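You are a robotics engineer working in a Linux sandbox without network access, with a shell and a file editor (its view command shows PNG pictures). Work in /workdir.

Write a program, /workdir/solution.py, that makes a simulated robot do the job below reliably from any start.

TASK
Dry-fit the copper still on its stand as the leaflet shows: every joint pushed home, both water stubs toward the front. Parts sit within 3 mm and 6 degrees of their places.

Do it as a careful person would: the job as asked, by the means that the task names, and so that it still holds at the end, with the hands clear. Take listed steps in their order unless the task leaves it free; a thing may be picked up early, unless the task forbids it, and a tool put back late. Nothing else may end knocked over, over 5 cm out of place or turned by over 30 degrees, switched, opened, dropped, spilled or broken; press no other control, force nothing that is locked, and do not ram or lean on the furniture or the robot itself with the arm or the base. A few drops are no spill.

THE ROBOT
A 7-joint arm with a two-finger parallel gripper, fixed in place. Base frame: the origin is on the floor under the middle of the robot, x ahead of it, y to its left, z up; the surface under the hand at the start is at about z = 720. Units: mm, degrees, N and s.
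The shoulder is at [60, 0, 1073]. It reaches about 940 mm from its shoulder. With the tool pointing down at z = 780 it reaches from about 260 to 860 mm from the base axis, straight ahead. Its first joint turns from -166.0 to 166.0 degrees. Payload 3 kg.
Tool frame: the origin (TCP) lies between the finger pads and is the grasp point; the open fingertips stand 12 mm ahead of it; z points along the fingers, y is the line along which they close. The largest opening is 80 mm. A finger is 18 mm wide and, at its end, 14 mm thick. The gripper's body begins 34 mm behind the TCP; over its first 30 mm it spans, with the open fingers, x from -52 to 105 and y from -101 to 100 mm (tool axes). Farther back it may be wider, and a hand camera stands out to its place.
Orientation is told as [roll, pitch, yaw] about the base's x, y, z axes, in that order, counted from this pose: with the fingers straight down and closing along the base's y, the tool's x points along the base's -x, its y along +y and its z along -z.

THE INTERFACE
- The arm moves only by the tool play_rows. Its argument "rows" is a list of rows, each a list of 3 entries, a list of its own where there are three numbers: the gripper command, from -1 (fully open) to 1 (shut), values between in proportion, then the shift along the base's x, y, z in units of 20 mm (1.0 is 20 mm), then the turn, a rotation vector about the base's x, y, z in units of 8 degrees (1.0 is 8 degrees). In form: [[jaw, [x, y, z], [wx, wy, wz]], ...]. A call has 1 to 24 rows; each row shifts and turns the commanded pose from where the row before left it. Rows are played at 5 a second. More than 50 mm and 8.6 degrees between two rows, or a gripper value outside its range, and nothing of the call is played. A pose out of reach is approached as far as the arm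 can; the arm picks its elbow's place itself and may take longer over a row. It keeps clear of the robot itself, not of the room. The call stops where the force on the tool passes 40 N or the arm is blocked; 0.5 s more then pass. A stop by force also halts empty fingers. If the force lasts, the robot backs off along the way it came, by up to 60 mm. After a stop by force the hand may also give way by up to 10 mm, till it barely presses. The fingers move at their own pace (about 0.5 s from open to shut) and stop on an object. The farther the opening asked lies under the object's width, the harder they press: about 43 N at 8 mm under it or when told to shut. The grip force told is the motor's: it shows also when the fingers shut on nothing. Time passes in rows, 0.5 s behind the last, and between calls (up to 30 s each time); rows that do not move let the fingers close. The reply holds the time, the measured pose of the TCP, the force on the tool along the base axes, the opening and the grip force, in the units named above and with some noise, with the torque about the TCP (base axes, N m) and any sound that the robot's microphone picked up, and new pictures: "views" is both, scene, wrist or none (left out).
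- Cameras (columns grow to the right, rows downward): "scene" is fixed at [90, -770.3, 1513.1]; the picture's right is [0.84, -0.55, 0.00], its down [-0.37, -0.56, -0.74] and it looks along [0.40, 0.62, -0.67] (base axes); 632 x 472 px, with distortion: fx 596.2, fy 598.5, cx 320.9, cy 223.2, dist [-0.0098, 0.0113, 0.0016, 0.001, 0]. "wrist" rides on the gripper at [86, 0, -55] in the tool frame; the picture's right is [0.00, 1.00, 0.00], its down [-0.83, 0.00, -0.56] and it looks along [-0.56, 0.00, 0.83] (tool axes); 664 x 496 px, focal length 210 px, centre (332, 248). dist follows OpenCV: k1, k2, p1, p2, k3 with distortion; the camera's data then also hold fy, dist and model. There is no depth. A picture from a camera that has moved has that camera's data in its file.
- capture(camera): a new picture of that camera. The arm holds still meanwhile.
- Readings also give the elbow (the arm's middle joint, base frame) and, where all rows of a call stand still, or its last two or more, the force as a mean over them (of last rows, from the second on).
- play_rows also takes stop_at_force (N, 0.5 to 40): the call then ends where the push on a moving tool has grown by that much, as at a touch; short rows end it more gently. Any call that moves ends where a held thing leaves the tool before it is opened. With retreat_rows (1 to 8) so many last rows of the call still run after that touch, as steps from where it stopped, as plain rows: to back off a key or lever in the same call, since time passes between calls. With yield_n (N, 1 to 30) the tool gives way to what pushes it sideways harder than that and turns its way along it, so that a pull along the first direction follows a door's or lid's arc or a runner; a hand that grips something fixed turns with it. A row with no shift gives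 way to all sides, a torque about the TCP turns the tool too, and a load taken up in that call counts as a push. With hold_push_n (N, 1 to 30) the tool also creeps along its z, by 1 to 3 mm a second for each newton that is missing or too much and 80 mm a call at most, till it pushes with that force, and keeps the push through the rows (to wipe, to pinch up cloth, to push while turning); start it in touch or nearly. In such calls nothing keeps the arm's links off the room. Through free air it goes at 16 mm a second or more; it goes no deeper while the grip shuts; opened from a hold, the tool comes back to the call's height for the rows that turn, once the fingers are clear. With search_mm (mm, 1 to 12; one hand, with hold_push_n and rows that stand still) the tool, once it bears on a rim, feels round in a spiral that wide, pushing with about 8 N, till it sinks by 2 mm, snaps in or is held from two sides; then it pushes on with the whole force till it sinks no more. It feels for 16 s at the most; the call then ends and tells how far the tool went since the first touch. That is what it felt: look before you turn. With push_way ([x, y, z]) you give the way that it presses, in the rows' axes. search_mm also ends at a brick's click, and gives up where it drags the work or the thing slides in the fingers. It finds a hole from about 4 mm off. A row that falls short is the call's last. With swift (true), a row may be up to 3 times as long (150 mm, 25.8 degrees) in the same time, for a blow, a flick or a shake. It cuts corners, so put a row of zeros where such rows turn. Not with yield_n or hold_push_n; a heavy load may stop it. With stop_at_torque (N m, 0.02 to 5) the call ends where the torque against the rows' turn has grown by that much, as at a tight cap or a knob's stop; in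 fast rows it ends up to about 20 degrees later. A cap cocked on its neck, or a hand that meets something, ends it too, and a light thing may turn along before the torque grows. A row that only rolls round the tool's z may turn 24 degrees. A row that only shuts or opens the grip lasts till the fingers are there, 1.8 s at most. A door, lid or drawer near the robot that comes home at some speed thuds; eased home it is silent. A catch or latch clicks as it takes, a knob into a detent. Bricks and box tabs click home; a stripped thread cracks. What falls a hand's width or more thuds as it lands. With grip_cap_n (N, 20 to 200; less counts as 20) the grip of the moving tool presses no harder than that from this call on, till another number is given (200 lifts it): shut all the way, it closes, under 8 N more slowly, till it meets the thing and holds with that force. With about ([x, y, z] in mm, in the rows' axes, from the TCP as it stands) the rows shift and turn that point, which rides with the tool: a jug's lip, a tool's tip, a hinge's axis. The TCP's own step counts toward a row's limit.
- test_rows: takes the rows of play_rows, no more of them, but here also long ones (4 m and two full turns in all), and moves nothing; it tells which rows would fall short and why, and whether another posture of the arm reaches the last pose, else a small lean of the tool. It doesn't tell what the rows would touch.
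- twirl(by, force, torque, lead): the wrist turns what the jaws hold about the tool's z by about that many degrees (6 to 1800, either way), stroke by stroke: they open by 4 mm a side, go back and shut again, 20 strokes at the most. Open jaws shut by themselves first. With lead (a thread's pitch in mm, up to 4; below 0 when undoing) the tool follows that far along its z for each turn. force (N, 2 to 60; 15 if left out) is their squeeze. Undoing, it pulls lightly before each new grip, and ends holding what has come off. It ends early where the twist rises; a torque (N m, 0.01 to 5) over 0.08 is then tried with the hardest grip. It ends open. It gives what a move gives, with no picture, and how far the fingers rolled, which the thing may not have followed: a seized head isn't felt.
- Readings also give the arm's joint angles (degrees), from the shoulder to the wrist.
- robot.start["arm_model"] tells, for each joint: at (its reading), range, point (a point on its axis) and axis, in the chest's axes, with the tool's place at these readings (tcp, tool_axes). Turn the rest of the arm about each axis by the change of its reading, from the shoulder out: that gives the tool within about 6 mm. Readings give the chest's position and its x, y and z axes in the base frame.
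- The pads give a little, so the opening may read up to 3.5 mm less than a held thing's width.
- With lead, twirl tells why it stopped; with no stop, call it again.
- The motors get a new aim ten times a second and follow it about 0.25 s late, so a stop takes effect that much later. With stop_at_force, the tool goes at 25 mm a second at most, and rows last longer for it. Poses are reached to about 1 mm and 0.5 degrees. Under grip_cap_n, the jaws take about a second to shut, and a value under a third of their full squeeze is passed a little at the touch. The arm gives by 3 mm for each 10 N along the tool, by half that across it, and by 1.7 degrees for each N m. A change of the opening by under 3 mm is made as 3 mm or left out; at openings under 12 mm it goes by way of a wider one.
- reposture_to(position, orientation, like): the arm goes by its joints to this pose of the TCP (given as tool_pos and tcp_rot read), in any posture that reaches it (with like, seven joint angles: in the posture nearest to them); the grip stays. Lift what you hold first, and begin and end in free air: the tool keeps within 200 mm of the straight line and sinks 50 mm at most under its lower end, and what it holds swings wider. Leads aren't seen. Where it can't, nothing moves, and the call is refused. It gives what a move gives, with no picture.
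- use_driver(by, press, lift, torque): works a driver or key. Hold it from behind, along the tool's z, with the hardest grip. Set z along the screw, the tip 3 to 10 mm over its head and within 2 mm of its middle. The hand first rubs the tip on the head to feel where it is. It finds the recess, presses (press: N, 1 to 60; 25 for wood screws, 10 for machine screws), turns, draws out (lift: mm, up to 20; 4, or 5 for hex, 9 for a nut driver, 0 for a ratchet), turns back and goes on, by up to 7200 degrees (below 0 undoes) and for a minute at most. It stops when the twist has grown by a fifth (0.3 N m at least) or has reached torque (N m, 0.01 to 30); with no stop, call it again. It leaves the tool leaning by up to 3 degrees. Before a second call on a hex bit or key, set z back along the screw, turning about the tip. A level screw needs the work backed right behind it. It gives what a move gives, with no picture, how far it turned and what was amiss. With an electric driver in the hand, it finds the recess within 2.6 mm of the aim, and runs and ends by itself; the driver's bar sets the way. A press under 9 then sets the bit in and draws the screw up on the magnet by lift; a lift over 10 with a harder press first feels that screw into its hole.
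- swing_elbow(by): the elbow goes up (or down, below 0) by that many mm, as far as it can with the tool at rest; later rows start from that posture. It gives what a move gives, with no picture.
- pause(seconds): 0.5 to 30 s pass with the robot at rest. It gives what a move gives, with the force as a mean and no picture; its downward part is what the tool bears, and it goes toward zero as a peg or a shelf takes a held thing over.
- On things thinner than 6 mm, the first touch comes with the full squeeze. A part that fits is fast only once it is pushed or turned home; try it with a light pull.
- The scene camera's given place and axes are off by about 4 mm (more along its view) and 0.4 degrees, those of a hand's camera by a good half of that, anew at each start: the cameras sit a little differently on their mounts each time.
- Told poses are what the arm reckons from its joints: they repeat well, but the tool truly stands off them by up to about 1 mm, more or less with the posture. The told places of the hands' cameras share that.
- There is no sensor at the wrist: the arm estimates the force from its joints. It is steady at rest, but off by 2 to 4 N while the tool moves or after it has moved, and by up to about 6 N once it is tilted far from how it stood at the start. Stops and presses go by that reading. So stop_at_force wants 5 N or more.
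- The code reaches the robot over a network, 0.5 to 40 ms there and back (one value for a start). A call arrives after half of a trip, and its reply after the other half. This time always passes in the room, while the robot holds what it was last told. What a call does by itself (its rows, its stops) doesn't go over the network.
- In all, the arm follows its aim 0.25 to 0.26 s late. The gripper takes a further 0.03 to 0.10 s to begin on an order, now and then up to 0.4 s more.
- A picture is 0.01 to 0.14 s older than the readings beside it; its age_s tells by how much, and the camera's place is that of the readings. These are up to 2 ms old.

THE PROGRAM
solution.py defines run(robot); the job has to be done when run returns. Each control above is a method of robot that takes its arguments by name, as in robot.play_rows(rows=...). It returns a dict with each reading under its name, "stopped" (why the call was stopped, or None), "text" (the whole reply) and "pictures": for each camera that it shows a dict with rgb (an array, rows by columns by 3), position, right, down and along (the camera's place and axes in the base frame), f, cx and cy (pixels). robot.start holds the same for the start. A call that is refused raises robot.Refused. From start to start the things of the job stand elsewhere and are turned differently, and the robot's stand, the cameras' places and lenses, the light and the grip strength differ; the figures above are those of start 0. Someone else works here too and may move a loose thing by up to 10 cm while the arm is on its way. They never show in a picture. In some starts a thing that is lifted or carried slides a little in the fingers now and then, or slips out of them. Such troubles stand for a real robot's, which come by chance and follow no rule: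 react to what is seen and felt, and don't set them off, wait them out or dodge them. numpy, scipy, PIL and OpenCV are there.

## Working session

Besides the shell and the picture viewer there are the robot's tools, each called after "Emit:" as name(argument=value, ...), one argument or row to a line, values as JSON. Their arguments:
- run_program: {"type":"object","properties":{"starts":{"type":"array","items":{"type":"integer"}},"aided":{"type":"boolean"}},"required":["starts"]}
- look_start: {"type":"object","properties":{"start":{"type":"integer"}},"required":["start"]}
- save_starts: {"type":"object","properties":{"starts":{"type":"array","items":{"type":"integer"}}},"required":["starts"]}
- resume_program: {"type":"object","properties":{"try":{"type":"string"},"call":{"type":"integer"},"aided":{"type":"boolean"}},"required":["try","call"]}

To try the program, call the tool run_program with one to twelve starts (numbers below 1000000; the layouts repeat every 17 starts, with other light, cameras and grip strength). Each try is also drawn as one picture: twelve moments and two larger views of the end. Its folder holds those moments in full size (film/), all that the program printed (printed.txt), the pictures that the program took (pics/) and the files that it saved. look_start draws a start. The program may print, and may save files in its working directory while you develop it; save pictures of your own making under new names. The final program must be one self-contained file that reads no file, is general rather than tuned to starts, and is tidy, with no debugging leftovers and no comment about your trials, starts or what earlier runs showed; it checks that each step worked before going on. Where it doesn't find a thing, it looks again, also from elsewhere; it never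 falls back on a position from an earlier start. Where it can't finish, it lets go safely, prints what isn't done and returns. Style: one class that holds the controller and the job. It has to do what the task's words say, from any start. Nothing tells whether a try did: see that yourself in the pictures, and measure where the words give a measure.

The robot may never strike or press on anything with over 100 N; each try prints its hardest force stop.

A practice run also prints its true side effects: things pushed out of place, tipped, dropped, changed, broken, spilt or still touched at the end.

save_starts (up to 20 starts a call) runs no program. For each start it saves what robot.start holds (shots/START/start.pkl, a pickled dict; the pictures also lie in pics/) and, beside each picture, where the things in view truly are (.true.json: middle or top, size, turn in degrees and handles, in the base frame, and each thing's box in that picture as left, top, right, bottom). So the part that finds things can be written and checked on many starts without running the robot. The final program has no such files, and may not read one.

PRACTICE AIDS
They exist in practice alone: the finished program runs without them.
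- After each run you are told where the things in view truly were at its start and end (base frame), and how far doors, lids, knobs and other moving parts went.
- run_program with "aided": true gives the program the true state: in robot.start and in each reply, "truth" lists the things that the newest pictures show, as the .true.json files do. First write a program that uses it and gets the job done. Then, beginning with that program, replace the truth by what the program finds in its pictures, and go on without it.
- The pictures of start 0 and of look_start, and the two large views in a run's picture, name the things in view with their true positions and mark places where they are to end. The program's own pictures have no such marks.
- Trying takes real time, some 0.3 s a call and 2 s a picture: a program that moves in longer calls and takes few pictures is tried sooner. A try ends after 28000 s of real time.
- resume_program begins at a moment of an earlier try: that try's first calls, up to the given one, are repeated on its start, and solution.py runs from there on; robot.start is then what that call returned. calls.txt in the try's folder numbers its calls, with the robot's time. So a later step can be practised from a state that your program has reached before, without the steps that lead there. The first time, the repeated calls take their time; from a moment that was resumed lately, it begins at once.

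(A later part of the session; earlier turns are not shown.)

```bash
cd /workdir; cat dev/src/50_handle.py
```

```text
    # ---------------------------------------------------------------- measuring closely

    @staticmethod
    def surface(part):
        return apply(part.pose, SHAPES[part.kind].points[::7])

    @staticmethod
    def top(part):
        """The upper end of a standing part's axis."""
        return apply(part.pose, (part.pose[2, 2] > 0) * SHAPES[part.kind].points[:, 2].max() * Z)

    def fit_placed(self, part, pose, views, askew=False):
        """Fits a part of the still, which stands straight or, if `askew`, may be caught on a rim."""
        body, others = SHAPES[part.kind], self.scenery(part)
        if part.kind == "pipe":
            frame = shift(apply(self.kit, SOCKET_AT + 40.3 * Z))
            standing = frame @ turn(Z, bearing(self.kit[:3, 0]))
            fits = [self.fit(PIPE_TOP, start, views, (0.001, 0.001, 1, 2, 2, 0.001), frame, (9, *CLOSE_BLURS), others)
                    for start in (standing, shift(standing[:3, 3] - pose[:3, 3]) @ pose)]
            return max(fits, key=lambda fit: fit[1])
        lean = 6 if askew else {"tee": 1.5, "jacket": 1, "swan neck": 1.5}.get(part.kind, 0.1)
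        frame = shift(apply(pose, body.points.mean(0))) @ turn(Z, bearing(pose[:3, 0 if part.kind in KEYED else 2]))
        if abs(pose[2, 2]) < 0.5:
            spread = (2, 2, 2, 0.001, 3, 8)
        else:
            spread = (2, 2, 2, 0.2 if part.kind == "swan neck" else lean, lean, 8 if part.kind in KEYED else 0.001)
        return max((self.fit(body, pose, views, spread, frame, CLOSE_BLURS[first:], others) for first in (0, 2)),
                   key=lambda fit: fit[1])

    def measure(self, part, views):
        """Fits a known part to close pictures; tells how much of its outline is where it should be."""
        kind, others = part.kind, self.scenery(part)

        def fit(start):
            if part.placed:
                return self.fit_placed(part, start, views)
            return self.fit_resting(kind, start, views, others, CLOSE_BLURS)

        pose, quality = self.best_turned(kind, part.pose, views, others, fit)
        if self.upset and not part.placed and quality < CLEAR:
            pose, quality = self.fit_leaning(kind, part.pose, views, others, (pose, quality))
        self.say("measure", part.kind, quality, *difference(part.pose, pose), part=(part.kind, pose))  #D
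        if quality > SEEN:
            part.pose = pose
        return quality

    def find_seam(self, boiler, views):
        """Turns the boiler's frame to its row of rivets or, if the pictures do not show it, to the next side to try."""
        frames = [boiler.pose @ turn(Z, degrees) for degrees in range(360)]
        rivets, outward = np.array([apply(frame, RIVETS) for frame in frames]), np.array(frames)[:, None, :3, 0]
        spots = weights = 0
        for view in views:
            fine, coarse = (cv2.GaussianBlur(view.rgb.mean(2), (0, 0), blur) for blur in (0.9, 2))
            dots = np.sqrt(cv2.GaussianBlur((fine - coarse) ** 2, (0, 0), 1.3))
            pixels, _, seen = self.project(view, rivets)
            rays = (view.tool @ self.mount)[:3, 3] - rivets
            seen &= ((rays * outward).sum(2) > 0.3 * norm(rays, axis=2))
            seen &= ~self.behind_hand(view, rivets.reshape(-1, 3)).reshape(seen.shape)
            spots += seen * np.log(cv2.remap(dots, np.float32(pixels), None, cv2.INTER_LINEAR) + 0.05)
            weights += seen
        score = np.where(weights.sum(1) >= 3, spots.sum(1) / np.maximum(weights.sum(1), 1), np.nan)
        if np.isfinite(score).any() and np.nanmax(score) > np.nanmedian(score) + 1:
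            boiler.pose = frames[np.nanargmax(score)]
        else:
            boiler.pose = boiler.pose @ turn(Z, bearing(self.kit[:3, 1]) - bearing(boiler.pose[:3, 0]) + 60)
        self.say("seam", np.nanmax(score) - np.nanmedian(score), bearing(boiler.pose[:3, 0]) + 90, part=("boiler", boiler.pose))  #D

    def is_gone(self, part, views, within=380):
        """Whether the pictures show a part's place well, and the part is not there."""
        body, others, telling = SHAPES[part.kind], self.scenery(part), []
        middle = self.surface(part).mean(0)
        for view in views:
            eye = (view.tool @ self.mount)[:3, 3]
            found = norm(eye - middle) < within and self.edges(body, part.pose, view, 3, others)
            if found and found.share > 0.6:
                telling.append(view)
        if not telling:
            return False
        quality = self.fit(body, part.pose, telling, (1, 1, 0.5, 0.1, 0.1, 0.1), None, (1.6, 0.9, 0.6), others)[1]
        if quality < 0.36: self.say("is_gone?", part.kind, quality, len(telling))  #D
        return quality < GONE

    def fit_in_hand(self, pose, views, spread, blurs=(2, 1.2, 0.8, 0.6), frame=np.eye(4)):
        """Fits the held part in the tool's frame; tells the share and the number of outline points that are seen."""
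        body = SHAPES[self.held.kind]
        riding = [Record(**vars(view) | dict(tool=np.eye(4), held=[])) for view in views]
        pose, quality = self.fit(body, pose, riding, spread, frame, blurs)
        found = self.edges(body, pose, riding[0], 2, ())
        return Record(pose=pose, quality=quality, count=quality * len(found.points) if found else 0)

    def follow_slide(self, views, least=1.0):
        """Takes over the held part's new place in the hand, if it has clearly slid by more than `least` mm."""
        part, look, down = self.held, self.held.look, -self.tool[2, :3] * (1, 0, 1)
        kept = self.fit_in_hand(look.pose, views, (0.1,) * 6)
        self.say("held", part.kind, look.quality, kept.quality)  #D
        if kept.quality > 0.8 * look.quality:
            return
        fits = []
        for spread, slides in ((SLIDING, [shift(far * down) for far in (0, 5, 11, -5)]),
                               (SWINGING, [turn(Y, degrees) for degrees in (0, -9, 9)])):
            fits += [self.fit_in_hand(slide @ look.pose, views, spread, blurs)
                     for slide, blurs in product(slides, (CLOSE_BLURS[2:], (8, *CLOSE_BLURS)))]
            best = max(fits, key=lambda fit: fit.count * (1 - norm(difference(look.pose, fit.pose)) / 100))
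            if best.quality > 0.88 * look.quality:
                break
        slide, points = best.pose @ inv(look.pose), apply(look.pose, SHAPES[part.kind].points)
        visible = (apply(slide, points) - points) @ SIGHT_LINE[:3, :3] * (1, 1, 0.25)
        if best.count > 1.2 * kept.count and best.quality > SEEN and norm(visible, axis=1).max() > least:
            part.in_hand, part.look = slide @ part.in_hand, best
            self.say("SLID", best.quality, *difference(np.eye(4), slide))  #D

    # ---------------------------------------------------------------- picking up and setting down

    def probe(self, *poses, force, pace=0.8):
        """Feels its way along poses; tells whether it got there without meeting that much force."""
        return self.play(self.paced(poses, pace), rest=1, stop_at_force=force)

    def has_room(self, poses, opening, cloud):
        """Whether the hand can go through these poses without touching anything."""
        hand = np.concatenate([HAND_BOXES, self.finger_boxes(opening)])
        passed = self.follow(self.joints, self.line(self.tool, *poses))
        return (all(self.gap(pose, hand, cloud) > 0 for pose in poses)
                and passed is not None and self.arm_gap(passed, cloud).min() > 0)

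    def grip(self, part, plan):
        """Measures a part from close by and shuts the fingers on it."""
        part.pose, hold = plan.pose, plan.hold
        self.opening = hold.opening
        self.tried.append(plan.pick.corners[1])
        self.travel(plan.pick.joints)
        grip = inv(part.pose) @ plan.pick.corners[1]
        views = self.look_across(self.surface(part))
        part.doubted = self.measure(part, views) < SEEN
        for other in self.parts:
            if other is not part and not other.placed and not other.renewed and self.is_gone(other, views):
                other.doubted = True
        if any(other.doubted for other in self.parts):
            raise Setback("a part is no longer where it was")
        cloud, sweep = self.obstacles(without=[part]), self.finger_boxes(hold.opening, hold.width)
        shifted = [shift(along * Z) @ grip for along in (-1, 1, -2, 2)]
        grip = max([grip] + [other for other in shifted if self.clears_part(part.kind, other, hold)],
                   key=lambda grip: min(1.2, self.gap(part.pose @ grip, sweep, cloud)))
        tool = part.pose @ grip
        if not self.has_room([tool @ shift(-30 * Z), tool], hold.opening, cloud):
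            raise Setback(f"no room for the hand at the {part.kind}")
        self.settle(tool @ shift(-30 * Z))
        part.doubted = True
        if not self.probe(tool, force=8, pace=5):
            raise Setback(f"the fingers met something on the way to the {part.kind}")
        self.settle(tool)
        self.set_fingers(0)
        self.say("gripped", self.reading["width"], hold.width, *difference(tool, self.tool))  #D
        if abs(self.reading["width"] - hold.width) > 3.5 or self.reading["width"] < 1:
            raise Setback(f"the fingers did not shut well on the {part.kind}")
        step, spin = difference(np.eye(4), inv(self.tool) @ tool)
        part.in_hand = moved(np.eye(4), step * (1, 0, 1), spin * Y) @ inv(grip)
        part.look = Record(pose=part.in_hand, quality=0.55)
        self.held, part.width, part.doubted = part, self.reading["width"], False
        part.opening, self.tried = hold.opening, self.tried[:-1]

    def pick(self, part, plan):
        """Grips a part, notes how it looks in the hand and lifts it."""
        self.grip(part, plan)
        views = [self.snap()]
        self.follow_slide(views, least=2)
        part.look = self.fit_in_hand(part.in_hand, views, (0.5, 0.3, 0.5, 0.5, 0.5, 0.5))
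        self.glide(shift(LIFTS.get(part.kind, 35) * Z) @ self.aim, pace=8)

    def let_go(self):
        """Opens the fingers and draws the hand back."""
        part, self.held = self.held, None
        part.pose = self.tool @ part.in_hand
        self.set_fingers(part.opening)
        self.glide(self.aim @ shift(-HOVER * Z), pace=12)

    def swing(self, goal, lift=1.5):
        """Lifts the held part a little and turns it about its own origin to the goal's bearing."""
        part = self.held
        start = self.aim @ part.in_hand
        goal = shift((start[2, 3] - goal[2, 3]) * Z) @ goal
        arc = [shift(lift * Z) @ between(start, goal, share) for share in np.linspace(0, 1, 12)]
        self.glide(*arc @ inv(part.in_hand), pace=8)

    def twist(self, part, degrees):
        """Turns a loose standing part about its own axis, if the hand can."""
        goal = part.pose @ turn(Z, degrees)
        plan = self.plan_nudge(part, goal)
        if plan:
            self.grip(part, plan)
            self.swing(shift(part.pose[:3, 3] - goal[:3, 3]) @ goal)
            self.probe(shift(-2 * Z) @ self.aim, force=6)
            self.let_go()

    def shove(self, part):
        """Pushes a part that the hand cannot grip to where there is more room."""
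        way, part.doubted, self.upset = self.plan_shove(part), True, True
        if not way:
            raise Setback(f"no way to get at the {part.kind}")
        _, start, end = way.corners
        self.opening = 0
        self.tried.append(start)
        self.travel(way.joints)
        self.say("shove", *difference(start, end))  #D
        if self.probe(start, force=8, pace=5):
            self.probe(end, force=8, pace=4)
        self.glide(self.aim @ shift(-HOVER * Z), pace=12)
        part.pose = shift(end[:3, 3] - start[:3, 3]) @ part.pose

    def set_down(self, rests):
        """Puts the held part on a free place of the board, resting in one of these ways or else as it hangs."""
        part, cloud = self.held, self.obstacles()
        hold = Record(pose=inv(part.in_hand), width=part.width, opening=part.opening)
        hanging = inv(self.kit) @ self.tool @ part.in_hand
        for rest, above in [*product(rests, (0, 6)), *product([hanging], (6, 20, 45))]:
            for seat in self.free_seats(part, rest, above)[:25]:
                ways = self.ways_to_place(seat, hold, self.spins(part.kind, seat.pose), cloud)
                for way in sorted(ways.values(), key=lambda way: way.cost)[:3]:
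                    self.work_out(way, cloud)
                    if np.isfinite(way.cost):
                        self.travel(way.joints)
                        self.follow_slide([self.snap()])
                        tool = way.corners[1] @ inv(hold.pose) @ inv(part.in_hand)
                        self.settle(shift(25 * Z) @ tool)
                        self.probe(shift(-(6 + above) * Z) @ tool, force=6, pace=2)
                        self.let_go()
                        part.pose, part.doubted = self.steadied(part.kind, part.pose), rest is hanging
                        return
        raise Setback(f"no place to put the {part.kind} down")

    # ---------------------------------------------------------------- making the joints

    def height(self, tool, out):
        """How far the tool is from a pose, against the way in."""
        return np.dot(self.tool[:3, 3] - tool[:3, 3], out)

    def line_up(self, index, spin):
        """Measures a step's seat and the held part; returns the seat and the tool's pose there."""
        seat, part = self.seat(index), self.held
        views = self.look_across(self.mouth(seat))
        for base in seat.bases:
            self.measure(base, views)
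        self.follow_slide(views)
        part.in_hand = self.fit_in_hand(part.in_hand, views, (0.2, 0.2, 0.01, 0.02, 0.02, 0.02), frame=SIGHT_LINE).pose
        seat = self.seat(index)
        tool = seat.pose @ turn(Z, spin) @ inv(part.in_hand)
        way_in = [shift(far * seat.out) @ tool for far in (seat.gates[0], 2)]
        if not self.has_room(way_in, part.width, self.obstacles()):
            raise Setback(f"the {part.kind} has to be gripped anew")
        return seat, tool

    def enter(self, tool, out, gate, hops, guess=np.zeros(3), pivot=None):
        """Feels for the way past a rim `gate` mm before the seat; returns the tool's seat in line with it.

        The part's foot is tried at places round the guess: shifted there, or swung there about a pivot.
        """
        across = np.linalg.svd([out])[2][1:]
        for hop in hops:
            aside = guess + 0.7 * (hop @ across)
            if pivot is None:
                trial = shift(aside) @ tool
            else:
                hinge = apply(tool @ self.held.in_hand, pivot * Z)
                trial = turn(np.degrees(np.cross(aside, out)) / pivot, about=hinge) @ tool
            self.settle(shift(out * (gate + 2.5)) @ trial, within=0.5)
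            self.probe(shift(out * (gate - 5)) @ trial, force=8, pace=1)
            self.say("enter", gate, aside, self.height(trial, out), (self.tool[:3, 3] - trial[:3, 3]) @ across.T)  #D
            if self.height(trial, out) < gate - 2.7:
                return trial
            self.play([shift(2.5 * out) @ self.aim])
        return None

    def push_home(self, tool, out):
        """Slides the held part to its seat and presses it on."""
        if self.height(tool, out) > 4:
            self.probe(shift(2 * out) @ tool, force=10, pace=5)
        for force in (12, 22):
            self.probe(shift(-12 * out) @ tool, force=force, pace=1 if self.height(tool, out) < 20 else 3)
            self.say("push", force, self.height(tool, out), bool(self.reading["stopped"]))  #D
            if self.height(tool, out) < 1.5:
                return

    def start_lowering(self, seat, tool, attempt):
        """Gets a part that goes on from above past its first rim."""
        entered = self.enter(tool, seat.out, seat.gates[0], HOPS[:(7, 19, 37)[attempt]])
        if entered is None or seat.index > RISER:
            return None if entered is None else tool
        drift = (apply(self.kit, BOILER_AT) - seat.pose[:3, 3]) * (1, 1, 0)
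        return shift(drift * min(1, 0.8 / (norm(drift) + 1e-9))) @ entered

    def finish_lowering(self, seat, tool):
        """Takes a part down its guide, past the rim of a loose part on the pipe if there is one, and home."""
        if len(seat.gates) > 1 and self.height(tool, seat.out) > 6:
            gate = seat.gates[1]
            guess = self.top(seat.bases[1]) - seat.pose[:3, 3] - gate * seat.out
            guess *= min(1, 2.2 / norm(guess))
            if not self.probe(shift((gate + 3) * seat.out) @ tool, force=10, pace=5):
                self.probe(shift((gate + 3) * seat.out) @ tool, force=20, pace=3)
            stuck = self.height(tool, seat.out) > gate + 10
            if stuck or self.enter(tool, seat.out, gate, HOPS[:19], guess, 51 if seat.keyed else None) is None:
                self.probe(shift(gate * seat.out) @ tool, force=8)
                return
        self.push_home(tool, seat.out)

    def give(self, seat):
        """How far a tee yields to a push on its branch, as the pipe rocks in its socket."""
        return 0.042 * (seat.pose[2, 3] - self.fitted[PIPE].pose[2, 3])

    def start_plugging(self, seat, tool, attempt):
        """Gets a water stub into its tee, which gives way and can turn."""
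        trial = shift(0.5 * (HOPS[attempt] @ seat.pose[:3, :2].T)) @ tool
        self.settle(shift(seat.out * (seat.gates[0] + 2.5)) @ trial, within=0.5)
        self.probe(shift((1.5 - self.give(seat)) * seat.out) @ trial, force=7, pace=1)
        self.say("plug", attempt, self.height(tool, seat.out), self.give(seat), bool(self.reading["stopped"]))  #D
        return tool if self.height(tool, seat.out) < (seat.gates[0] - self.give(seat)) / 2 else None

    def finish_plugging(self, seat, tool):
        """Turns the tee to the front by its stub, pushes the stub home and levers the upper tee upright."""
        front = -self.kit[:3, 1]
        axis = apply(seat.bases[0].pose, BRANCH[:3, 3])
        middle = np.r_[apply(self.kit, SOCKET_AT)[:2], axis[2]]
        square = shift(middle - axis) @ aligning(seat.out, front, axis) @ tool
        self.glide(tool, square, pace=1.5)
        self.probe(shift(-(self.give(seat) + 1) * front) @ square, force=9, pace=1)
        self.say("pushed", self.height(square, front), bool(self.reading["stopped"]))  #D
        if seat.index == UPPER_STUB:
            lifted, eased = (turn(np.cross(front, Z), up, about=middle + 21 * front) @ square for up in (10, -3))
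            self.glide(shift(self.height(square, front) * front) @ lifted, pace=3)
            self.glide(shift(0.5 * front + 0.7 * Z) @ lifted, pace=1, rest=2)
            self.glide(shift(0.3 * front) @ eased, pace=1, rest=1)

    def dipped(self, seat, tool):
        """The tool's pose with the swan neck's pipe end lower than its riser end."""
        return turn(seat.pose[:3, 1], 3, about=apply(seat.pose, SWAN_ENDS[1])) @ tool

    def start_bridging(self, seat, tool, attempt):
        """Sets one end of the swan neck on the pipe, which can rock."""
        lean = (self.top(seat.bases[1]) - apply(seat.pose, SWAN_ENDS[1])) * (1, 1, 0)
        caught = self.enter(self.dipped(seat, tool), Z, seat.gates[0], HOPS[:(7, 19, 37)[attempt]], lean)
        return None if caught is None else tool

    def finish_bridging(self, seat, tool):
        """Draws the pipe upright, lowers the other end over the riser and presses both on."""
        level = shift((seat.gates[0] - 5) * Z)
        for hop in HOPS[:7]:
            trial = shift(0.7 * np.r_[hop, 0]) @ tool
            self.settle(level @ self.dipped(seat, trial), within=0.5)
            self.probe(level @ trial, force=6, pace=0.5)
            off = difference(level @ trial, self.tool)
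            self.say("levelled", hop, *off, bool(self.reading["stopped"]))  #D
            if off[0][2] < 1 and abs(off[1] @ seat.pose[:3, 1]) < 0.7:
                break
        self.push_home(trial, Z)

    def method(self, index):
        """How a step's joint is begun and finished, and how often it is tried."""
        if index in WATER_STUBS:
            return self.start_plugging, self.finish_plugging, 7
        if index == SWAN_NECK:
            return self.start_bridging, self.finish_bridging, 3
        return self.start_lowering, self.finish_lowering, 3

    def place(self, index, plan):
        """Carries the held part to its seat and makes the joint; looks anew after each miss."""
        start, finish, attempts = self.method(index)
        self.tried.append(plan.place.corners[1])
        self.travel(plan.place.joints)
        stand_off = self.aim
        for attempt in range(attempts):
            seat, tool = self.line_up(index, plan.spin)
            entered = start(seat, tool, attempt)
            if entered is not None:
                self.fitted[index], self.held.placed = self.held, True
                finish(seat, entered)
                self.let_go()
                return
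            self.glide(shift(10 * seat.out) @ self.aim, stand_off, pace=5)
        raise Setback(f"the {self.held.kind} did not find its joint")

    def reseat(self, index):
        """Grips a part that is already in its place again, turns it to the front and pushes it home."""
        part, seat = self.fitted[index], self.seat(index)
        goal = seat.pose if seat.keyed or index == BOILER else spun_like(seat.pose, part.pose)
        plan = self.plan_nudge(part, goal) or self.plan_nudge(part, goal := between(part.pose, goal, 0.5))
        if not plan:
            raise Setback(f"no way to grip the {part.kind} again")
        self.grip(part, plan)
        if index not in WATER_STUBS:
            self.swing(goal)
        self.method(index)[1](seat, goal @ inv(part.in_hand))
        self.let_go()
```

```bash
cd /workdir; cat dev/src/40_plan.py
```

```text
    # ---------------------------------------------------------------- planning grasps

    @staticmethod
    def rolled_up(pose):
        """A round part's pose, turned about its axis so that its x axis points as far up as it can."""
        return pose @ turn(Z, bearing(pose[2])) if abs(pose[2, 2]) < 0.7 else pose

    @staticmethod
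    def spins(kind, pose):
        """The turns about a part's axis at which a hold is tried."""
        start = round(bearing(pose[2])) if abs(pose[2, 2]) < 0.7 else 0
        return (0, 180) if kind == "swan neck" else range(start, start + 360, 15)

    @staticmethod
    def holds(kind, axes, makeshift=False):
        """The ways to hold a part whose axis has to point these ways in turn, with the least they cost."""
        places = enumerate(HOLDS[kind] + MAKESHIFT_HOLDS.get(kind, []) * makeshift)
        for (rank, (place, width)), roll, pitch, side in product(places, ROLLS.get(kind, [0]), TILTS, (-1, 1)):
            pose = place @ turn(X, roll) @ turn(Y, side * pitch)
            tilt = angle(pose[:3, 2], Z)
            leans = np.array([abs(angle(axis, Z) - tilt) for axis in axes])
            repeated = side > 0 and pitch % 180 == 0
            if repeated or (kind == "boiler" and pitch) or leans.max() >= (101 if kind in ROLLS else 95):
                continue
            shorts = SHORTS.get(kind, (0, 4, 8)) if 27 < tilt < 153 else [0]
            for short, (slack, risk) in product(shorts, ((22, 0), (8, 5))):
                cost = 0.15 * rank + (rank >= len(HOLDS[kind])) + short / 10 + risk
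                yield Record(cost=cost, least=cost + ((leans / 80) ** 2).sum(), width=width,
                             opening=min(80, width + slack), pose=pose @ FINGERS_DOWN @ shift(-short * Z))

    def crowding(self, poses, opening, cloud):
        """A cost for how close the hand comes to things at these poses; infinite where it would touch."""
        hand = fingers = 35
        for pose in poses:
            hand = min(hand, self.gap(pose, HAND_BOXES, cloud))
            fingers = min(fingers, self.gap(pose, self.finger_boxes(opening), cloud)) if hand > 5 else 0
            if fingers < 0.5:
                return np.inf
        return 4 * max(0, 1 - hand / 22) ** 2 + 2 * max(0, 1 - fingers / 6) ** 2 + 4 * (fingers < 1.5)

    def way(self, corners, hold, cloud):
        """A way of the hand through three poses, with the fingers shut at the second, and a first guess of its cost."""
        tool = corners[1]
        cost = self.crowding([tool], hold.opening, cloud) if tool[2, 2] < 0.2 else np.inf
        if np.isfinite(cost):
            sweep = self.gap(tool, self.finger_boxes(hold.opening, hold.width), cloud)
            cost += max(0, 1 - sweep / 3) ** 2 + 3 * (sweep < 1) if sweep > 0 else np.inf
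        handicap = (angle(tool[:3, 2], -Z) / 80) ** 2 + sum(norm(difference(tool, other)) < 25 for other in self.tried)
        return Record(cost=cost + handicap, handicap=handicap, corners=corners, opening=hold.opening, joints=None)

    def work_out(self, way, cloud):
        """Finds the best posture from which the arm follows a way, and the way's whole cost."""
        if way.joints is not None or not np.isfinite(way.cost):
            return
        path = self.line(*way.corners, spacing=25)
        crowding = max(way.cost, way.handicap + self.crowding(path, way.opening, cloud))
        way.cost = np.inf
        if np.isfinite(crowding) and all(map(self.in_reach, path)):
            for joints in self.postures(path[0]):
                passed = self.follow(joints, path)
                room = 0 if passed is None else self.arm_gap(passed, cloud).min()
                if room > 3:
                    cost = crowding + 0.4 * max(map(self.awkwardness, passed))
                    cost += 3 * max(0, 1 - room / 40) ** 2 + 4 * (room < 10)
                    if cost < way.cost:
                        way.cost, way.joints = cost, joints

    def clears_part(self, kind, grip, hold):
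        """Whether the hand can come in and shut on the part with its pads alone touching it."""
        own = PART_CLOUDS[kind]
        return (self.gap(grip, HAND_BOXES, own, False) > 4
                and self.gap(grip, self.finger_boxes(hold.width + 2), own, False) > 0
                and self.gap(grip @ shift(-20 * Z), self.finger_boxes(hold.opening), own, False) > 3)

    def ways_to_pick(self, kind, pose, hold, spins, cloud):
        ways = {}
        for spin in spins:
            grip = turn(Z, spin) @ hold.pose
            tool = pose @ grip
            way = self.way([tool @ shift(-HOVER * Z), tool, shift(LIFTS.get(kind, 35) * Z) @ tool], hold, cloud)
            if np.isfinite(way.cost) and self.clears_part(kind, grip, hold):
                ways[spin] = way
        return ways

    def ways_to_place(self, seat, hold, spins, cloud):
        tools = {spin: seat.pose @ turn(Z, spin) @ hold.pose for spin in spins}
        stand_off = shift(seat.out * (seat.gates[0] + 15))
        ways = {spin: self.way([stand_off @ tool, tool, tool @ shift(-HOVER * Z)], hold, cloud)
                for spin, tool in tools.items()}
        return {spin: way for spin, way in ways.items() if np.isfinite(way.cost)}

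    def best_pair(self, picks, places, surcharge, limit, cloud):
        """The cheapest pair of a way to pick and a way to place that costs less than the limit."""
        def cost(a, b):
            return picks[a].cost + places[b].cost + surcharge(b - a)

        best = None
        for least, a, b in sorted((cost(a, b), a, b) for a, b in product(picks, places)):
            if least + 0.8 >= limit:
                break
            for way in picks[a], places[b]:
                if cost(a, b) < limit:
                    self.work_out(way, cloud)
            if cost(a, b) < limit:
                best, limit = Record(cost=cost(a, b), pick=picks[a], place=places[b], spin=b - a), cost(a, b)
        return best

    def plan(self, part, seats, makeshift=False):
        """The cheapest way to take a part from where it is to one of some seats, or None."""
        cloud, best, limit = self.obstacles(without=[part]), None, 30 if makeshift else 14
        poses, axis = [part.pose], seats[0].pose[:3, 2]
        if part.kind in REVERSIBLE:
            poses.append(part.pose @ shift(SHAPES[part.kind].points[:, 2].max() * Z) @ UPSIDE_DOWN)
            poses = [self.rolled_up(pose) for pose in poses if pose[2, 2] > -0.7]
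        trials = [(hold, pose) for pose in poses for hold in self.holds(part.kind, (pose[:3, 2], axis), makeshift)]

        def surcharge(spin):
            return seats[0].keyed * (spin != 0) * (1.5 + abs(wrap(spin)) / 60)

        for hold, pose in sorted(trials, key=lambda trial: trial[0].least):
            if hold.least + 0.8 > limit:
                break
            spins = self.spins(part.kind, pose)
            picks = self.ways_to_pick(part.kind, pose, hold, spins, cloud)
            for seat in seats if picks else ():
                places = self.ways_to_place(seat, hold, spins, cloud)
                if pair := self.best_pair(picks, places, surcharge, limit - hold.cost, cloud):
                    best, limit = pair, pair.cost + hold.cost
                    best.cost, best.hold, best.pose, best.seat = limit, hold, pose, seat
                    break
        return best

    def plan_nudge(self, part, goal):
        """The cheapest way to grip a part where it is and turn or shift it a little, to the goal."""
        cloud, best, limit = self.obstacles(without=[part]), None, 12.0
        motion = goal @ inv(part.pose)
        for hold in sorted(self.holds(part.kind, [part.pose[:3, 2]]), key=lambda hold: hold.least):
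            if hold.least + 0.4 > limit:
                break
            for way in self.ways_to_pick(part.kind, part.pose, hold, self.spins(part.kind, part.pose), cloud).values():
                hover, tool, _ = way.corners
                way.corners = [hover, tool, motion @ tool, motion @ hover]
                if way.cost + hold.cost + 0.4 < limit:
                    self.work_out(way, cloud)
                    if way.cost + hold.cost < limit:
                        limit = way.cost + hold.cost
                        best = Record(cost=limit, hold=hold, pose=part.pose, pick=way)
        return best

    def plan_shove(self, part):
        """A way for the shut fingers to push a part out of a tight spot, or None."""
        cloud, whole, points = self.obstacles(without=[part]), self.obstacles(), self.surface(part)
        middle, shut, ways = points.mean(0), Record(width=0, opening=0), []
        for heading in range(0, 360, 20):
            frame = shift((*middle[:2], points[:, 2].min() + 15)) @ turn(Z, heading)
            ahead, local = frame[:3, 0], apply(inv(frame), points)
            swept = points + np.arange(10, SHOVE + 1, 10)[:, None, None] * ahead
            end = apply(inv(self.kit), middle + SHOVE * ahead)
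            if cloud.query(swept)[0].min() < 2 or self.headroom(swept).min() < -3 or not -190 < end[1] < 200:
                continue
            back = local[abs(local[:, 1]) < 15, 0].min(initial=0)
            for yaw, lean, far in product(range(0, 360, 30), (0, 25, 50, 70), (14, 24)):
                tool = frame @ shift((back - far) * X) @ turn(Z, yaw) @ turn(Y, lean) @ FINGERS_DOWN
                way = self.way([tool @ shift(-HOVER * Z), tool, shift((SHOVE + far - 10) * ahead) @ tool], shut, whole)
                way.handicap += 6 - min(cloud.query(middle + SHOVE * ahead + 60 * Z)[0], 150) / 25
                way.cost += way.handicap
                ways.append(way)
        for way in sorted(ways, key=lambda way: way.cost):
            self.work_out(way, cloud)
            if np.isfinite(way.cost):
                return way
        return None

    def free_seats(self, part, rest, above=0):
        """Places on the board where a part can be set down in a given way, the roomiest first."""
        cloud, points, seats = self.obstacles(without=[part]), SHAPES[part.kind].points[::5], []
        turned = apply(rest, SHAPES[part.kind].points)
        rest = shift(-np.r_[turned.mean(0)[:2], turned[:, 2].min()]) @ rest
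        yaws = range(0, 360, 45) if part.kind in KEYED or abs(rest[2, 2]) < 0.7 else [0]
        variety = np.random.default_rng(sum(self.tries.values()))
        for x, y, yaw in product(range(-375, 376, 50), range(-160, 101, 40), yaws):
            pose = shift((x, y, above)) @ turn(Z, yaw) @ rest
            if not self.support(apply(pose, points)).any():
                room = cloud.query(apply(self.kit @ pose, points), distance_upper_bound=80)[0].min(initial=80)
                distance = norm(apply(self.kit, (x, y, 0))[:2] - self.shoulder[:2])
                seat = Record(pose=self.kit @ pose, out=Z, gates=(25,), keyed=False)
                seats += [(abs(distance - 480) / 5 - room + variety.uniform(0, 15), seat)] * bool(room > 15)
        return [seat for _, seat in sorted(seats, key=lambda entry: entry[0])]
```

```bash
cd /workdir; cat dev/src/10_arm.py
```

```text
    # ---------------------------------------------------------------- the arm's model

    def link_frames(self, joints):
        """The frames of the seven links and of the tool, for an array of postures."""
        joints = np.atleast_2d(joints)
        frame, frames = shift(self.shoulder), []
        for reading, (a, d, alpha, sign, offset) in zip(joints.T, LINKS):
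            theta, alpha = np.radians(sign * reading + offset), np.radians(alpha)
            c, s, ca, sa = np.cos(theta), np.sin(theta), np.cos(alpha), np.sin(alpha)
            step = np.zeros((len(joints), 4, 4))
            step[:, :3, 0] = np.stack([c, s * ca, s * sa], 1)
            step[:, :3, 1] = np.stack([-s, c * ca, c * sa], 1)
            step[:, :, 2:] = ((0, a), (-sa, -sa * d), (ca, ca * d), (0, 1))
            frame = frame @ step
            frames.append(frame)
        return np.stack(frames + [frame @ FLANGE], 1)

    def tool_at(self, joints):
        return self.link_frames(joints)[0, 7]

    def in_reach(self, pose):
        return norm(apply(pose, -FLANGE[:3, 3]) - self.shoulder) < 800

    def solve(self, joints, pose, rounds=6, relax=0.0):
        """Leads postures to a tool pose by least joint motion; tells which of them arrive."""
        joints = np.array(joints, float, ndmin=2)
        signs = np.array([link[3] for link in LINKS])[:, None]
        half_range = np.ptp(JOINT_RANGE, axis=1) / 2
        for left in range(rounds, -1, -1):
            frames = self.link_frames(joints)
            tool, axes = frames[:, 7], frames[:, :7, :3, 2] * signs
            spin = Rotation.from_matrix(pose[:3, :3] @ tool[:, :3, :3].transpose(0, 2, 1)).as_rotvec()
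            error = np.c_[(pose[:3, 3] - tool[:, :3, 3]) / 300, spin]
            if not left or (not relax and abs(error).max() < 3e-4):
                break
            levers = (tool[:, None, :3, 3] - frames[:, :7, :3, 3]) / 300
            jacobian = np.concatenate([np.cross(axes, levers), axes], 2)
            inverse = jacobian @ inv(jacobian.transpose(0, 2, 1) @ jacobian + 1e-3 * np.eye(6))
            step = np.degrees(inverse @ error[..., None])
            if relax and left > 3:
                off = (joints - JOINT_RANGE.mean(1)) / half_range
                wish = (relax * ((EASY_POSTURE - joints) * (0.3, 1, 1, 0, 0.3, 0.3, 0) - 150 * off ** 7))[..., None]
                step += wish - inverse @ (jacobian.transpose(0, 2, 1) @ wish)
            joints += step[..., 0] / np.maximum(1, abs(step).max(1) / 25)
            if relax:
                joints = np.clip(joints, *JOINT_RANGE.T)
        inside = ((joints >= JOINT_RANGE[:, 0] - 3) & (joints <= JOINT_RANGE[:, 1] + 3)).all(1)
        return joints, inside & (norm(error, axis=1) < 4e-3)

    def postures(self, pose):
        """Different postures that reach a pose, the handiest first."""
        way = bearing(pose[:3, 3] - 200 * pose[:3, 2] - self.shoulder)
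        seeds = [(way + swing, 10, -swing, 115, roll, 65, wrist)
                 for swing, roll, wrist in product((-45, 45), (-70, 0, 70), (-140, -45, 50))]
        eased, ok = self.solve(seeds + [self.joints], pose, 22, relax=0.2)
        found = list(eased[ok])
        found += list(np.compress(*self.solve(self.joints, pose, 12)[::-1], axis=0))
        if found:
            swung = [best + (swing, 0, -swing, 0, 0, 0, 0) for best in found[:1] for swing in (-50, 50)]
            found += list(np.compress(*self.solve(swung, pose, 10)[::-1], axis=0))
        different = []
        for joints in sorted(found, key=self.awkwardness):
            if all(abs(joints - other).max() > 15 for other in different):
                different.append(joints)
        return different[:5]

    def awkwardness(self, joints):
        off = (joints - JOINT_RANGE.mean(1)) / np.ptp(JOINT_RANGE, axis=1) * 2
        return (off ** 6).sum() + (joints[2] / 90) ** 2 + abs(joints - self.joints).max() / 150

    def follow(self, joints, poses):
        """The postures that the arm passes along these poses, or None where it cannot."""
        passed = []
        for pose in poses:
            (joints,), (ok,) = self.solve(joints, pose)
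            if not ok:
                return None
            passed.append(joints)
        return np.array(passed)

    @staticmethod
    def line(*corners, spacing=20):
        """Poses along straight lines through the corners."""
        poses = [corners[0]]
        for a, b in zip(corners, corners[1:]):
            step, spin = difference(a, b)
            count = int(max(norm(step), 3 * norm(spin)) / spacing) + 1
            poses += [between(a, b, (i + 1) / count) for i in range(count)]
        return poses

    # ---------------------------------------------------------------- room to move in

    def obstacles(self, without=()):
        """Points on all that stands on the table, and on the robot's own foot and mast."""
        clouds = [FOOT_AND_MAST + self.shoulder, self.clutter]
        clouds += [] if self.kit is None else [apply(self.kit, FITTINGS)]
        clouds += [apply(part.pose, SHAPES[part.kind].points) for part in self.parts
                   if part is not self.held and not any(part is other for other in without)]
        return cKDTree(np.vstack(clouds))

    def headroom(self, points):
        """How far points are from the table, the board, the stand's plate and the wall behind."""
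        if not self.parts:
            return points[..., 2] - 1020
        local = apply(inv(self.kit), points)
        slabs = self.box_distance(local.reshape(-1, 3), STAND.boxes).reshape(local.shape[:-1])
        return np.minimum.reduce([slabs, local[..., 2] - TABLE_LEVEL, WALL_AT - local[..., 1]])

    @staticmethod
    def box_distance(points, boxes):
        outside = np.maximum(boxes[:, 0] - points[:, None], points[:, None] - boxes[:, 1])
        return (norm(np.maximum(outside, 0), axis=2) + np.minimum(outside.max(2), 0)).min(1)

    @staticmethod
    def finger_boxes(opening, shut_to=None):
        """The fingers at an opening, or the space that they sweep as they shut."""
        left = FINGER_BOXES + np.outer((opening if shut_to is None else shut_to, opening), Y / 2)
        return np.concatenate([left, np.sort(left * (1, -1, 1), axis=1)])

    def gap(self, pose, boxes, cloud, floor=True):
        """The least distance from boxes that ride on the tool to the obstacles (35 at most)."""
        points = apply(inv(pose), cloud.data)
        for axis, (low, high) in enumerate(zip(boxes.min((0, 1)), boxes.max((0, 1)))):
            points = points[(points[:, axis] > low - 35) & (points[:, axis] < high + 35)]
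        least = self.box_distance(points, boxes).min(initial=35)
        if floor:
            corners = np.where(BOX_CORNERS[:, None], boxes[:, 1], boxes[:, 0])
            least = min(least, self.headroom(apply(pose, corners)).min())
        return least

    def arm_balls(self, postures):
        """The centres of the balls that stand for the arm's links, for each posture."""
        frames = self.link_frames(postures)[:, ARM_BALLS[:, 0].astype(int)]
        return (frames[..., :3, :3] @ ARM_BALLS[:, 1:4, None])[..., 0] + frames[..., :3, 3]

    def apart(self, a, b):
        """How far the arm's links in two postures are from each other."""
        return norm(np.subtract(*self.arm_balls([a, b])), axis=1).max()

    def arm_gap(self, postures, cloud):
        """The least distance from the arm's links to the obstacles, or from folding up, for each posture."""
        centres, postures = self.arm_balls(postures), np.atleast_2d(postures)
        distance = np.minimum(cloud.query(centres, distance_upper_bound=130)[0], self.headroom(centres))
        return np.minimum((distance - ARM_BALLS[:, 4]).min(1), 3 * (FOLDED + postures[:, 1] - postures[:, 3]))

    def all_gap(self, joints, cloud):
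        """The least distance from the arm, the hand and what it holds to the obstacles."""
        pose = self.tool_at(joints)
        least = min(self.arm_gap(joints, cloud)[0], self.gap(pose, HAND_BOXES, cloud),
                    self.gap(pose, self.finger_boxes(self.reading["width"]), cloud))
        if self.held:
            points = apply(pose @ self.held.in_hand, SHAPES[self.held.kind].points[::3])
            least = min(least, cloud.query(points, distance_upper_bound=60)[0].min(), self.headroom(points).min())
        return least

    def is_free(self, poses, margin, cloud):
        """Whether the arm can follow straight lines through these poses, clear of everything."""
        passed = self.follow(self.joints, self.line(self.tool, *poses, spacing=15))
        if passed is None:
            return False
        margin = min(margin, self.all_gap(passed[0], cloud) - 1)
        return all(self.all_gap(joints, cloud) >= margin for joints in passed[::-1])

    @staticmethod
    def leg(a, b):
        """Postures along the joints' straight line from one posture to another."""
        return np.linspace(a, b, int(abs(b - a).max() / 1.5) + 2)[1:]

    def detours(self, start, goal):
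        """Lists of postures to pass on the way: raised over both ends, set aside, or with the arm drawn in."""
        top = max(self.tool_at(joints)[2, 3] for joints in (start, goal))
        tucked = np.array([0, -25, 0, 105, 0, 100, 0.0]) + (start + goal) / 2 * (1, 0, 0, 0, 0, 0, 1)
        asides = [(0, 0), (35, 0), (70, 0), (150, 0), *product([120], range(72, 360, 72))]

        def raised(joints, up, aside, way):
            pose = self.tool_at(joints)
            way += bearing(self.shoulder - pose[:3, 3])
            pose = shift(Z * (top + up - pose[2, 3]) + apply(turn(Z, way), aside * X)) @ pose
            (joints,), (ok,) = self.solve(joints, pose, 12)
            return joints if ok else self.solve(joints, pose, 16, relax=0.1)[0][0]

        detours = []
        for up in (0, 50, 110, 180, 260, 340):
            first, last = ([raised(joints, up, *aside) for aside in asides] for joints in (start, goal))
            detours += [*product(first, last), *[(a, tucked, b) for a, b in zip(first[:4], last)]]
        return detours

    def toll(self, stops):
        """What a way costs: its length and, with a part in the hand, its height and its nearness to the edge."""
        places = self.link_frames(np.linspace(stops[:-1], stops[1:], 7, axis=1).reshape(-1, 7))[:, 7, :3, 3]
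        toll = norm(np.diff(places, axis=0), axis=1).sum() + 2 * abs(np.diff(stops, axis=0)).max(1).sum()
        if self.held:
            toll += places[:, 2].max() + 6 * max(0, -FRONT_ROW - apply(inv(self.kit), places)[:, 1].min())
        return toll

    def route(self, goal, cloud):
        """Legs that lead from the present posture to the goal, well clear of everything."""
        start = self.joints
        ends = [(self.tool_at(joints)[:3, 3], self.all_gap(joints, cloud)) for joints in (start, goal)]

        @cache
        def is_clear(a, b, margin):
            leg = self.leg(np.array(a), np.array(b))
            for joints in np.vstack([leg[4::8], leg[::2]]):
                place = self.tool_at(joints)[:3, 3]
                if self.all_gap(joints, cloud) < min(margin, *[gap - 2 + 0.1 * norm(place - end) for end, gap in ends]):
                    return False
            return True

        def options():
            if not self.held:
                yield (start, goal), 30
            ways = [(start, *detour, goal) for detour in [(), *self.detours(start, goal)]]
            priced = product([(self.toll(np.array(stops)), stops) for stops in ways], ((30, 0), (14, 500), (7, 5000)))
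            for (_, stops), (margin, _) in sorted(priced, key=lambda option: option[0][0] + option[1][1]):
                yield stops, margin

        for stops, margin in options():
            pairs = [(a, b) for a, b in zip(stops, stops[1:]) if abs(b - a).max() > 0.2]
            if all(is_clear(tuple(a), tuple(b), margin) for a, b in pairs[:1] + pairs[:0:-1]):
                return [self.leg(a, b) for a, b in pairs]
        raise Setback("no clear way for the arm")

    # ---------------------------------------------------------------- motion

    @staticmethod
    def pose_of(position, angles):
        pose = shift(position)
        pose[:3, :3] = Rotation.from_euler("xyz", angles, degrees=True).as_matrix()
        return pose @ FINGERS_DOWN

    @staticmethod
    def told(pose):
        """A tool pose as the robot keeps it: position and angles in tenths."""
        with catch_warnings():
            simplefilter("ignore")
            angles = Rotation.from_matrix((pose @ FINGERS_DOWN)[:3, :3]).as_euler("xyz", degrees=True)
        return pose[:3, 3].round(1).tolist(), angles.round(1).tolist()

    @property
    def tool(self):
        return self.pose_of(self.reading["tool_pos"], self.reading["tcp_rot"])

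    @property
    def joints(self):
        return np.array(self.reading["joint angles"], float)

    def play(self, poses, rest=0, **options):
        """Moves through the poses, one a row. Tells whether the move ran to its end."""
        poses = list(poses)
        poses += [poses[-1] if poses else self.aim] * rest
        for first in range(0, len(poses), 24):
            batch = [self.pose_of(*self.told(pose)) for pose in [self.aim] + poses[first:first + 24]]
            steps = [difference(a, b) for a, b in zip(batch, batch[1:])]
            rows = [[1 - self.opening / 40, (step / 20).tolist(), (spin / 8).tolist()] for step, spin in steps]
            self.reading = self.robot.play_rows(rows=rows, **options)
            self.aim = batch[-1]
            if self.reading["stopped"]:
                self.aim = self.aim_after_stop(batch)
            if self.held and not self.is_holding():
                raise Setback(f"the {self.held.kind} slipped out of the fingers")
            if self.reading["stopped"]:
                return False
        return True

    def is_holding(self):
        return self.reading["width"] > self.held.width / 2

    def aim_after_stop(self, batch):
        """The commanded pose after a stop: on the rows' line after a touch, else where the tool is."""
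        if "row's line" not in self.reading["stopped"]:
            return self.tool
        poses = self.line(*batch, spacing=0.1)
        return min(poses, key=lambda pose: norm(pose[:3, 3] - self.reading["tool_pos"]))

    def paced(self, poses, pace):
        """Rows along a chain of poses: at most `pace` mm each, with a gentle start and end."""
        poses = [self.aim] + list(poses)
        steps = [difference(a, b) for a, b in zip(poses, poses[1:])]
        clock = np.cumsum([0] + [max(norm(step) / pace, norm(spin) / 7.5, 1e-6) for step, spin in steps])
        count = int(clock[-1] + (2 if pace > 12 and clock[-1] > 0.4 else 1))
        share = np.minimum(1, np.minimum(np.arange(1, count + 1), np.arange(count, 0, -1)) / (2 if pace > 12 else 1))
        marks = np.interp(np.cumsum(share) / share.sum() * clock[-1], clock, range(len(poses)))
        index = np.minimum(marks.astype(int), len(poses) - 2)
        return [between(poses[i], poses[i + 1], mark - i) for i, mark in zip(index, marks)]

    def glide(self, *poses, pace=25, rest=0):
        """Moves along straight lines through free air."""
        if not self.play(self.paced(poses, pace), rest):
            raise Setback(self.reading["stopped"])

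    def settle(self, pose, within=0.6):
        """Moves to a pose in free air and takes out what the arm stays off it."""
        self.glide(pose, pace=15, rest=1)
        for _ in range(3):
            step, spin = difference(self.tool, pose)
            if norm(step) < within and norm(spin) < within:
                break
            self.play([moved(self.aim, step, spin)], rest=1)
            if norm(step) > 1.3 or norm(spin) > 0.7:
                self.aim = pose

    def travel(self, goal):
        """Takes the arm to a posture; plans anew whenever the elbow has gone its own way."""
        cloud = self.obstacles()
        if not any(all(self.trace(leg, cloud) for leg in self.route(goal, cloud)) for _ in range(5)):
            raise Setback("the arm does not take the planned posture")
        if norm(difference(self.tool, self.aim)[0]) > 3:
            self.play([], rest=3)
            pose, self.aim = self.aim, self.tool
            self.glide(pose, rest=1)

    def trace(self, leg, cloud):
        """Leads the arm along a leg, by rows where its elbow will follow; tells whether it kept to the leg."""
        while len(leg):
            poses = self.link_frames(leg)[:, 7]
            joints, count = self.joints, 0
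            for wanted, pose in zip(leg, poses):
                (joints,), (ok,) = self.solve(joints, pose)
                if not ok or self.apart(joints, wanted) > 22:
                    break
                count += 1
            if count == len(leg) or count >= 20:
                count = count if count == len(leg) else count - 5
                self.glide(*poses[:count], pace=32 if self.held else 45)
                how = "glide"  #D
            else:
                count = min(len(leg), 24)
                least = min(6, *[self.all_gap(joints, cloud) - 2 for joints in (self.joints, leg[count - 1])])
                if any(self.all_gap(joints, cloud) < least for joints in self.leg(self.joints, leg[count - 1])[::2]):
                    self.say("CHORD blocked")  #D
                    return False
                self.reposture(leg[count - 1], poses[:count])
                how = "reposture"  #D
            if self.apart(self.joints, leg[count - 1]) > 45:
                self.say("STRAYED", how, leg[count - 1].round(), self.joints.round())  #D
                return False
            leg = leg[count:]
        return True

    def reposture(self, joints, poses):
        """A short stretch by the joints, where the elbow has to go another way than it would."""
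        position, angles = self.told(poses[-1])
        try:
            self.reading = self.robot.reposture_to(position=position, orientation=angles, like=joints.tolist())
        except self.robot.Refused:
            self.glide(*poses)
            return
        self.aim = poses[-1]
        if self.reading["stopped"]:
            self.aim = self.tool
            raise Setback(self.reading["stopped"])

    def set_fingers(self, opening):
        self.opening = float(np.clip(opening, 0, 80))
        self.play([], rest=1)
```

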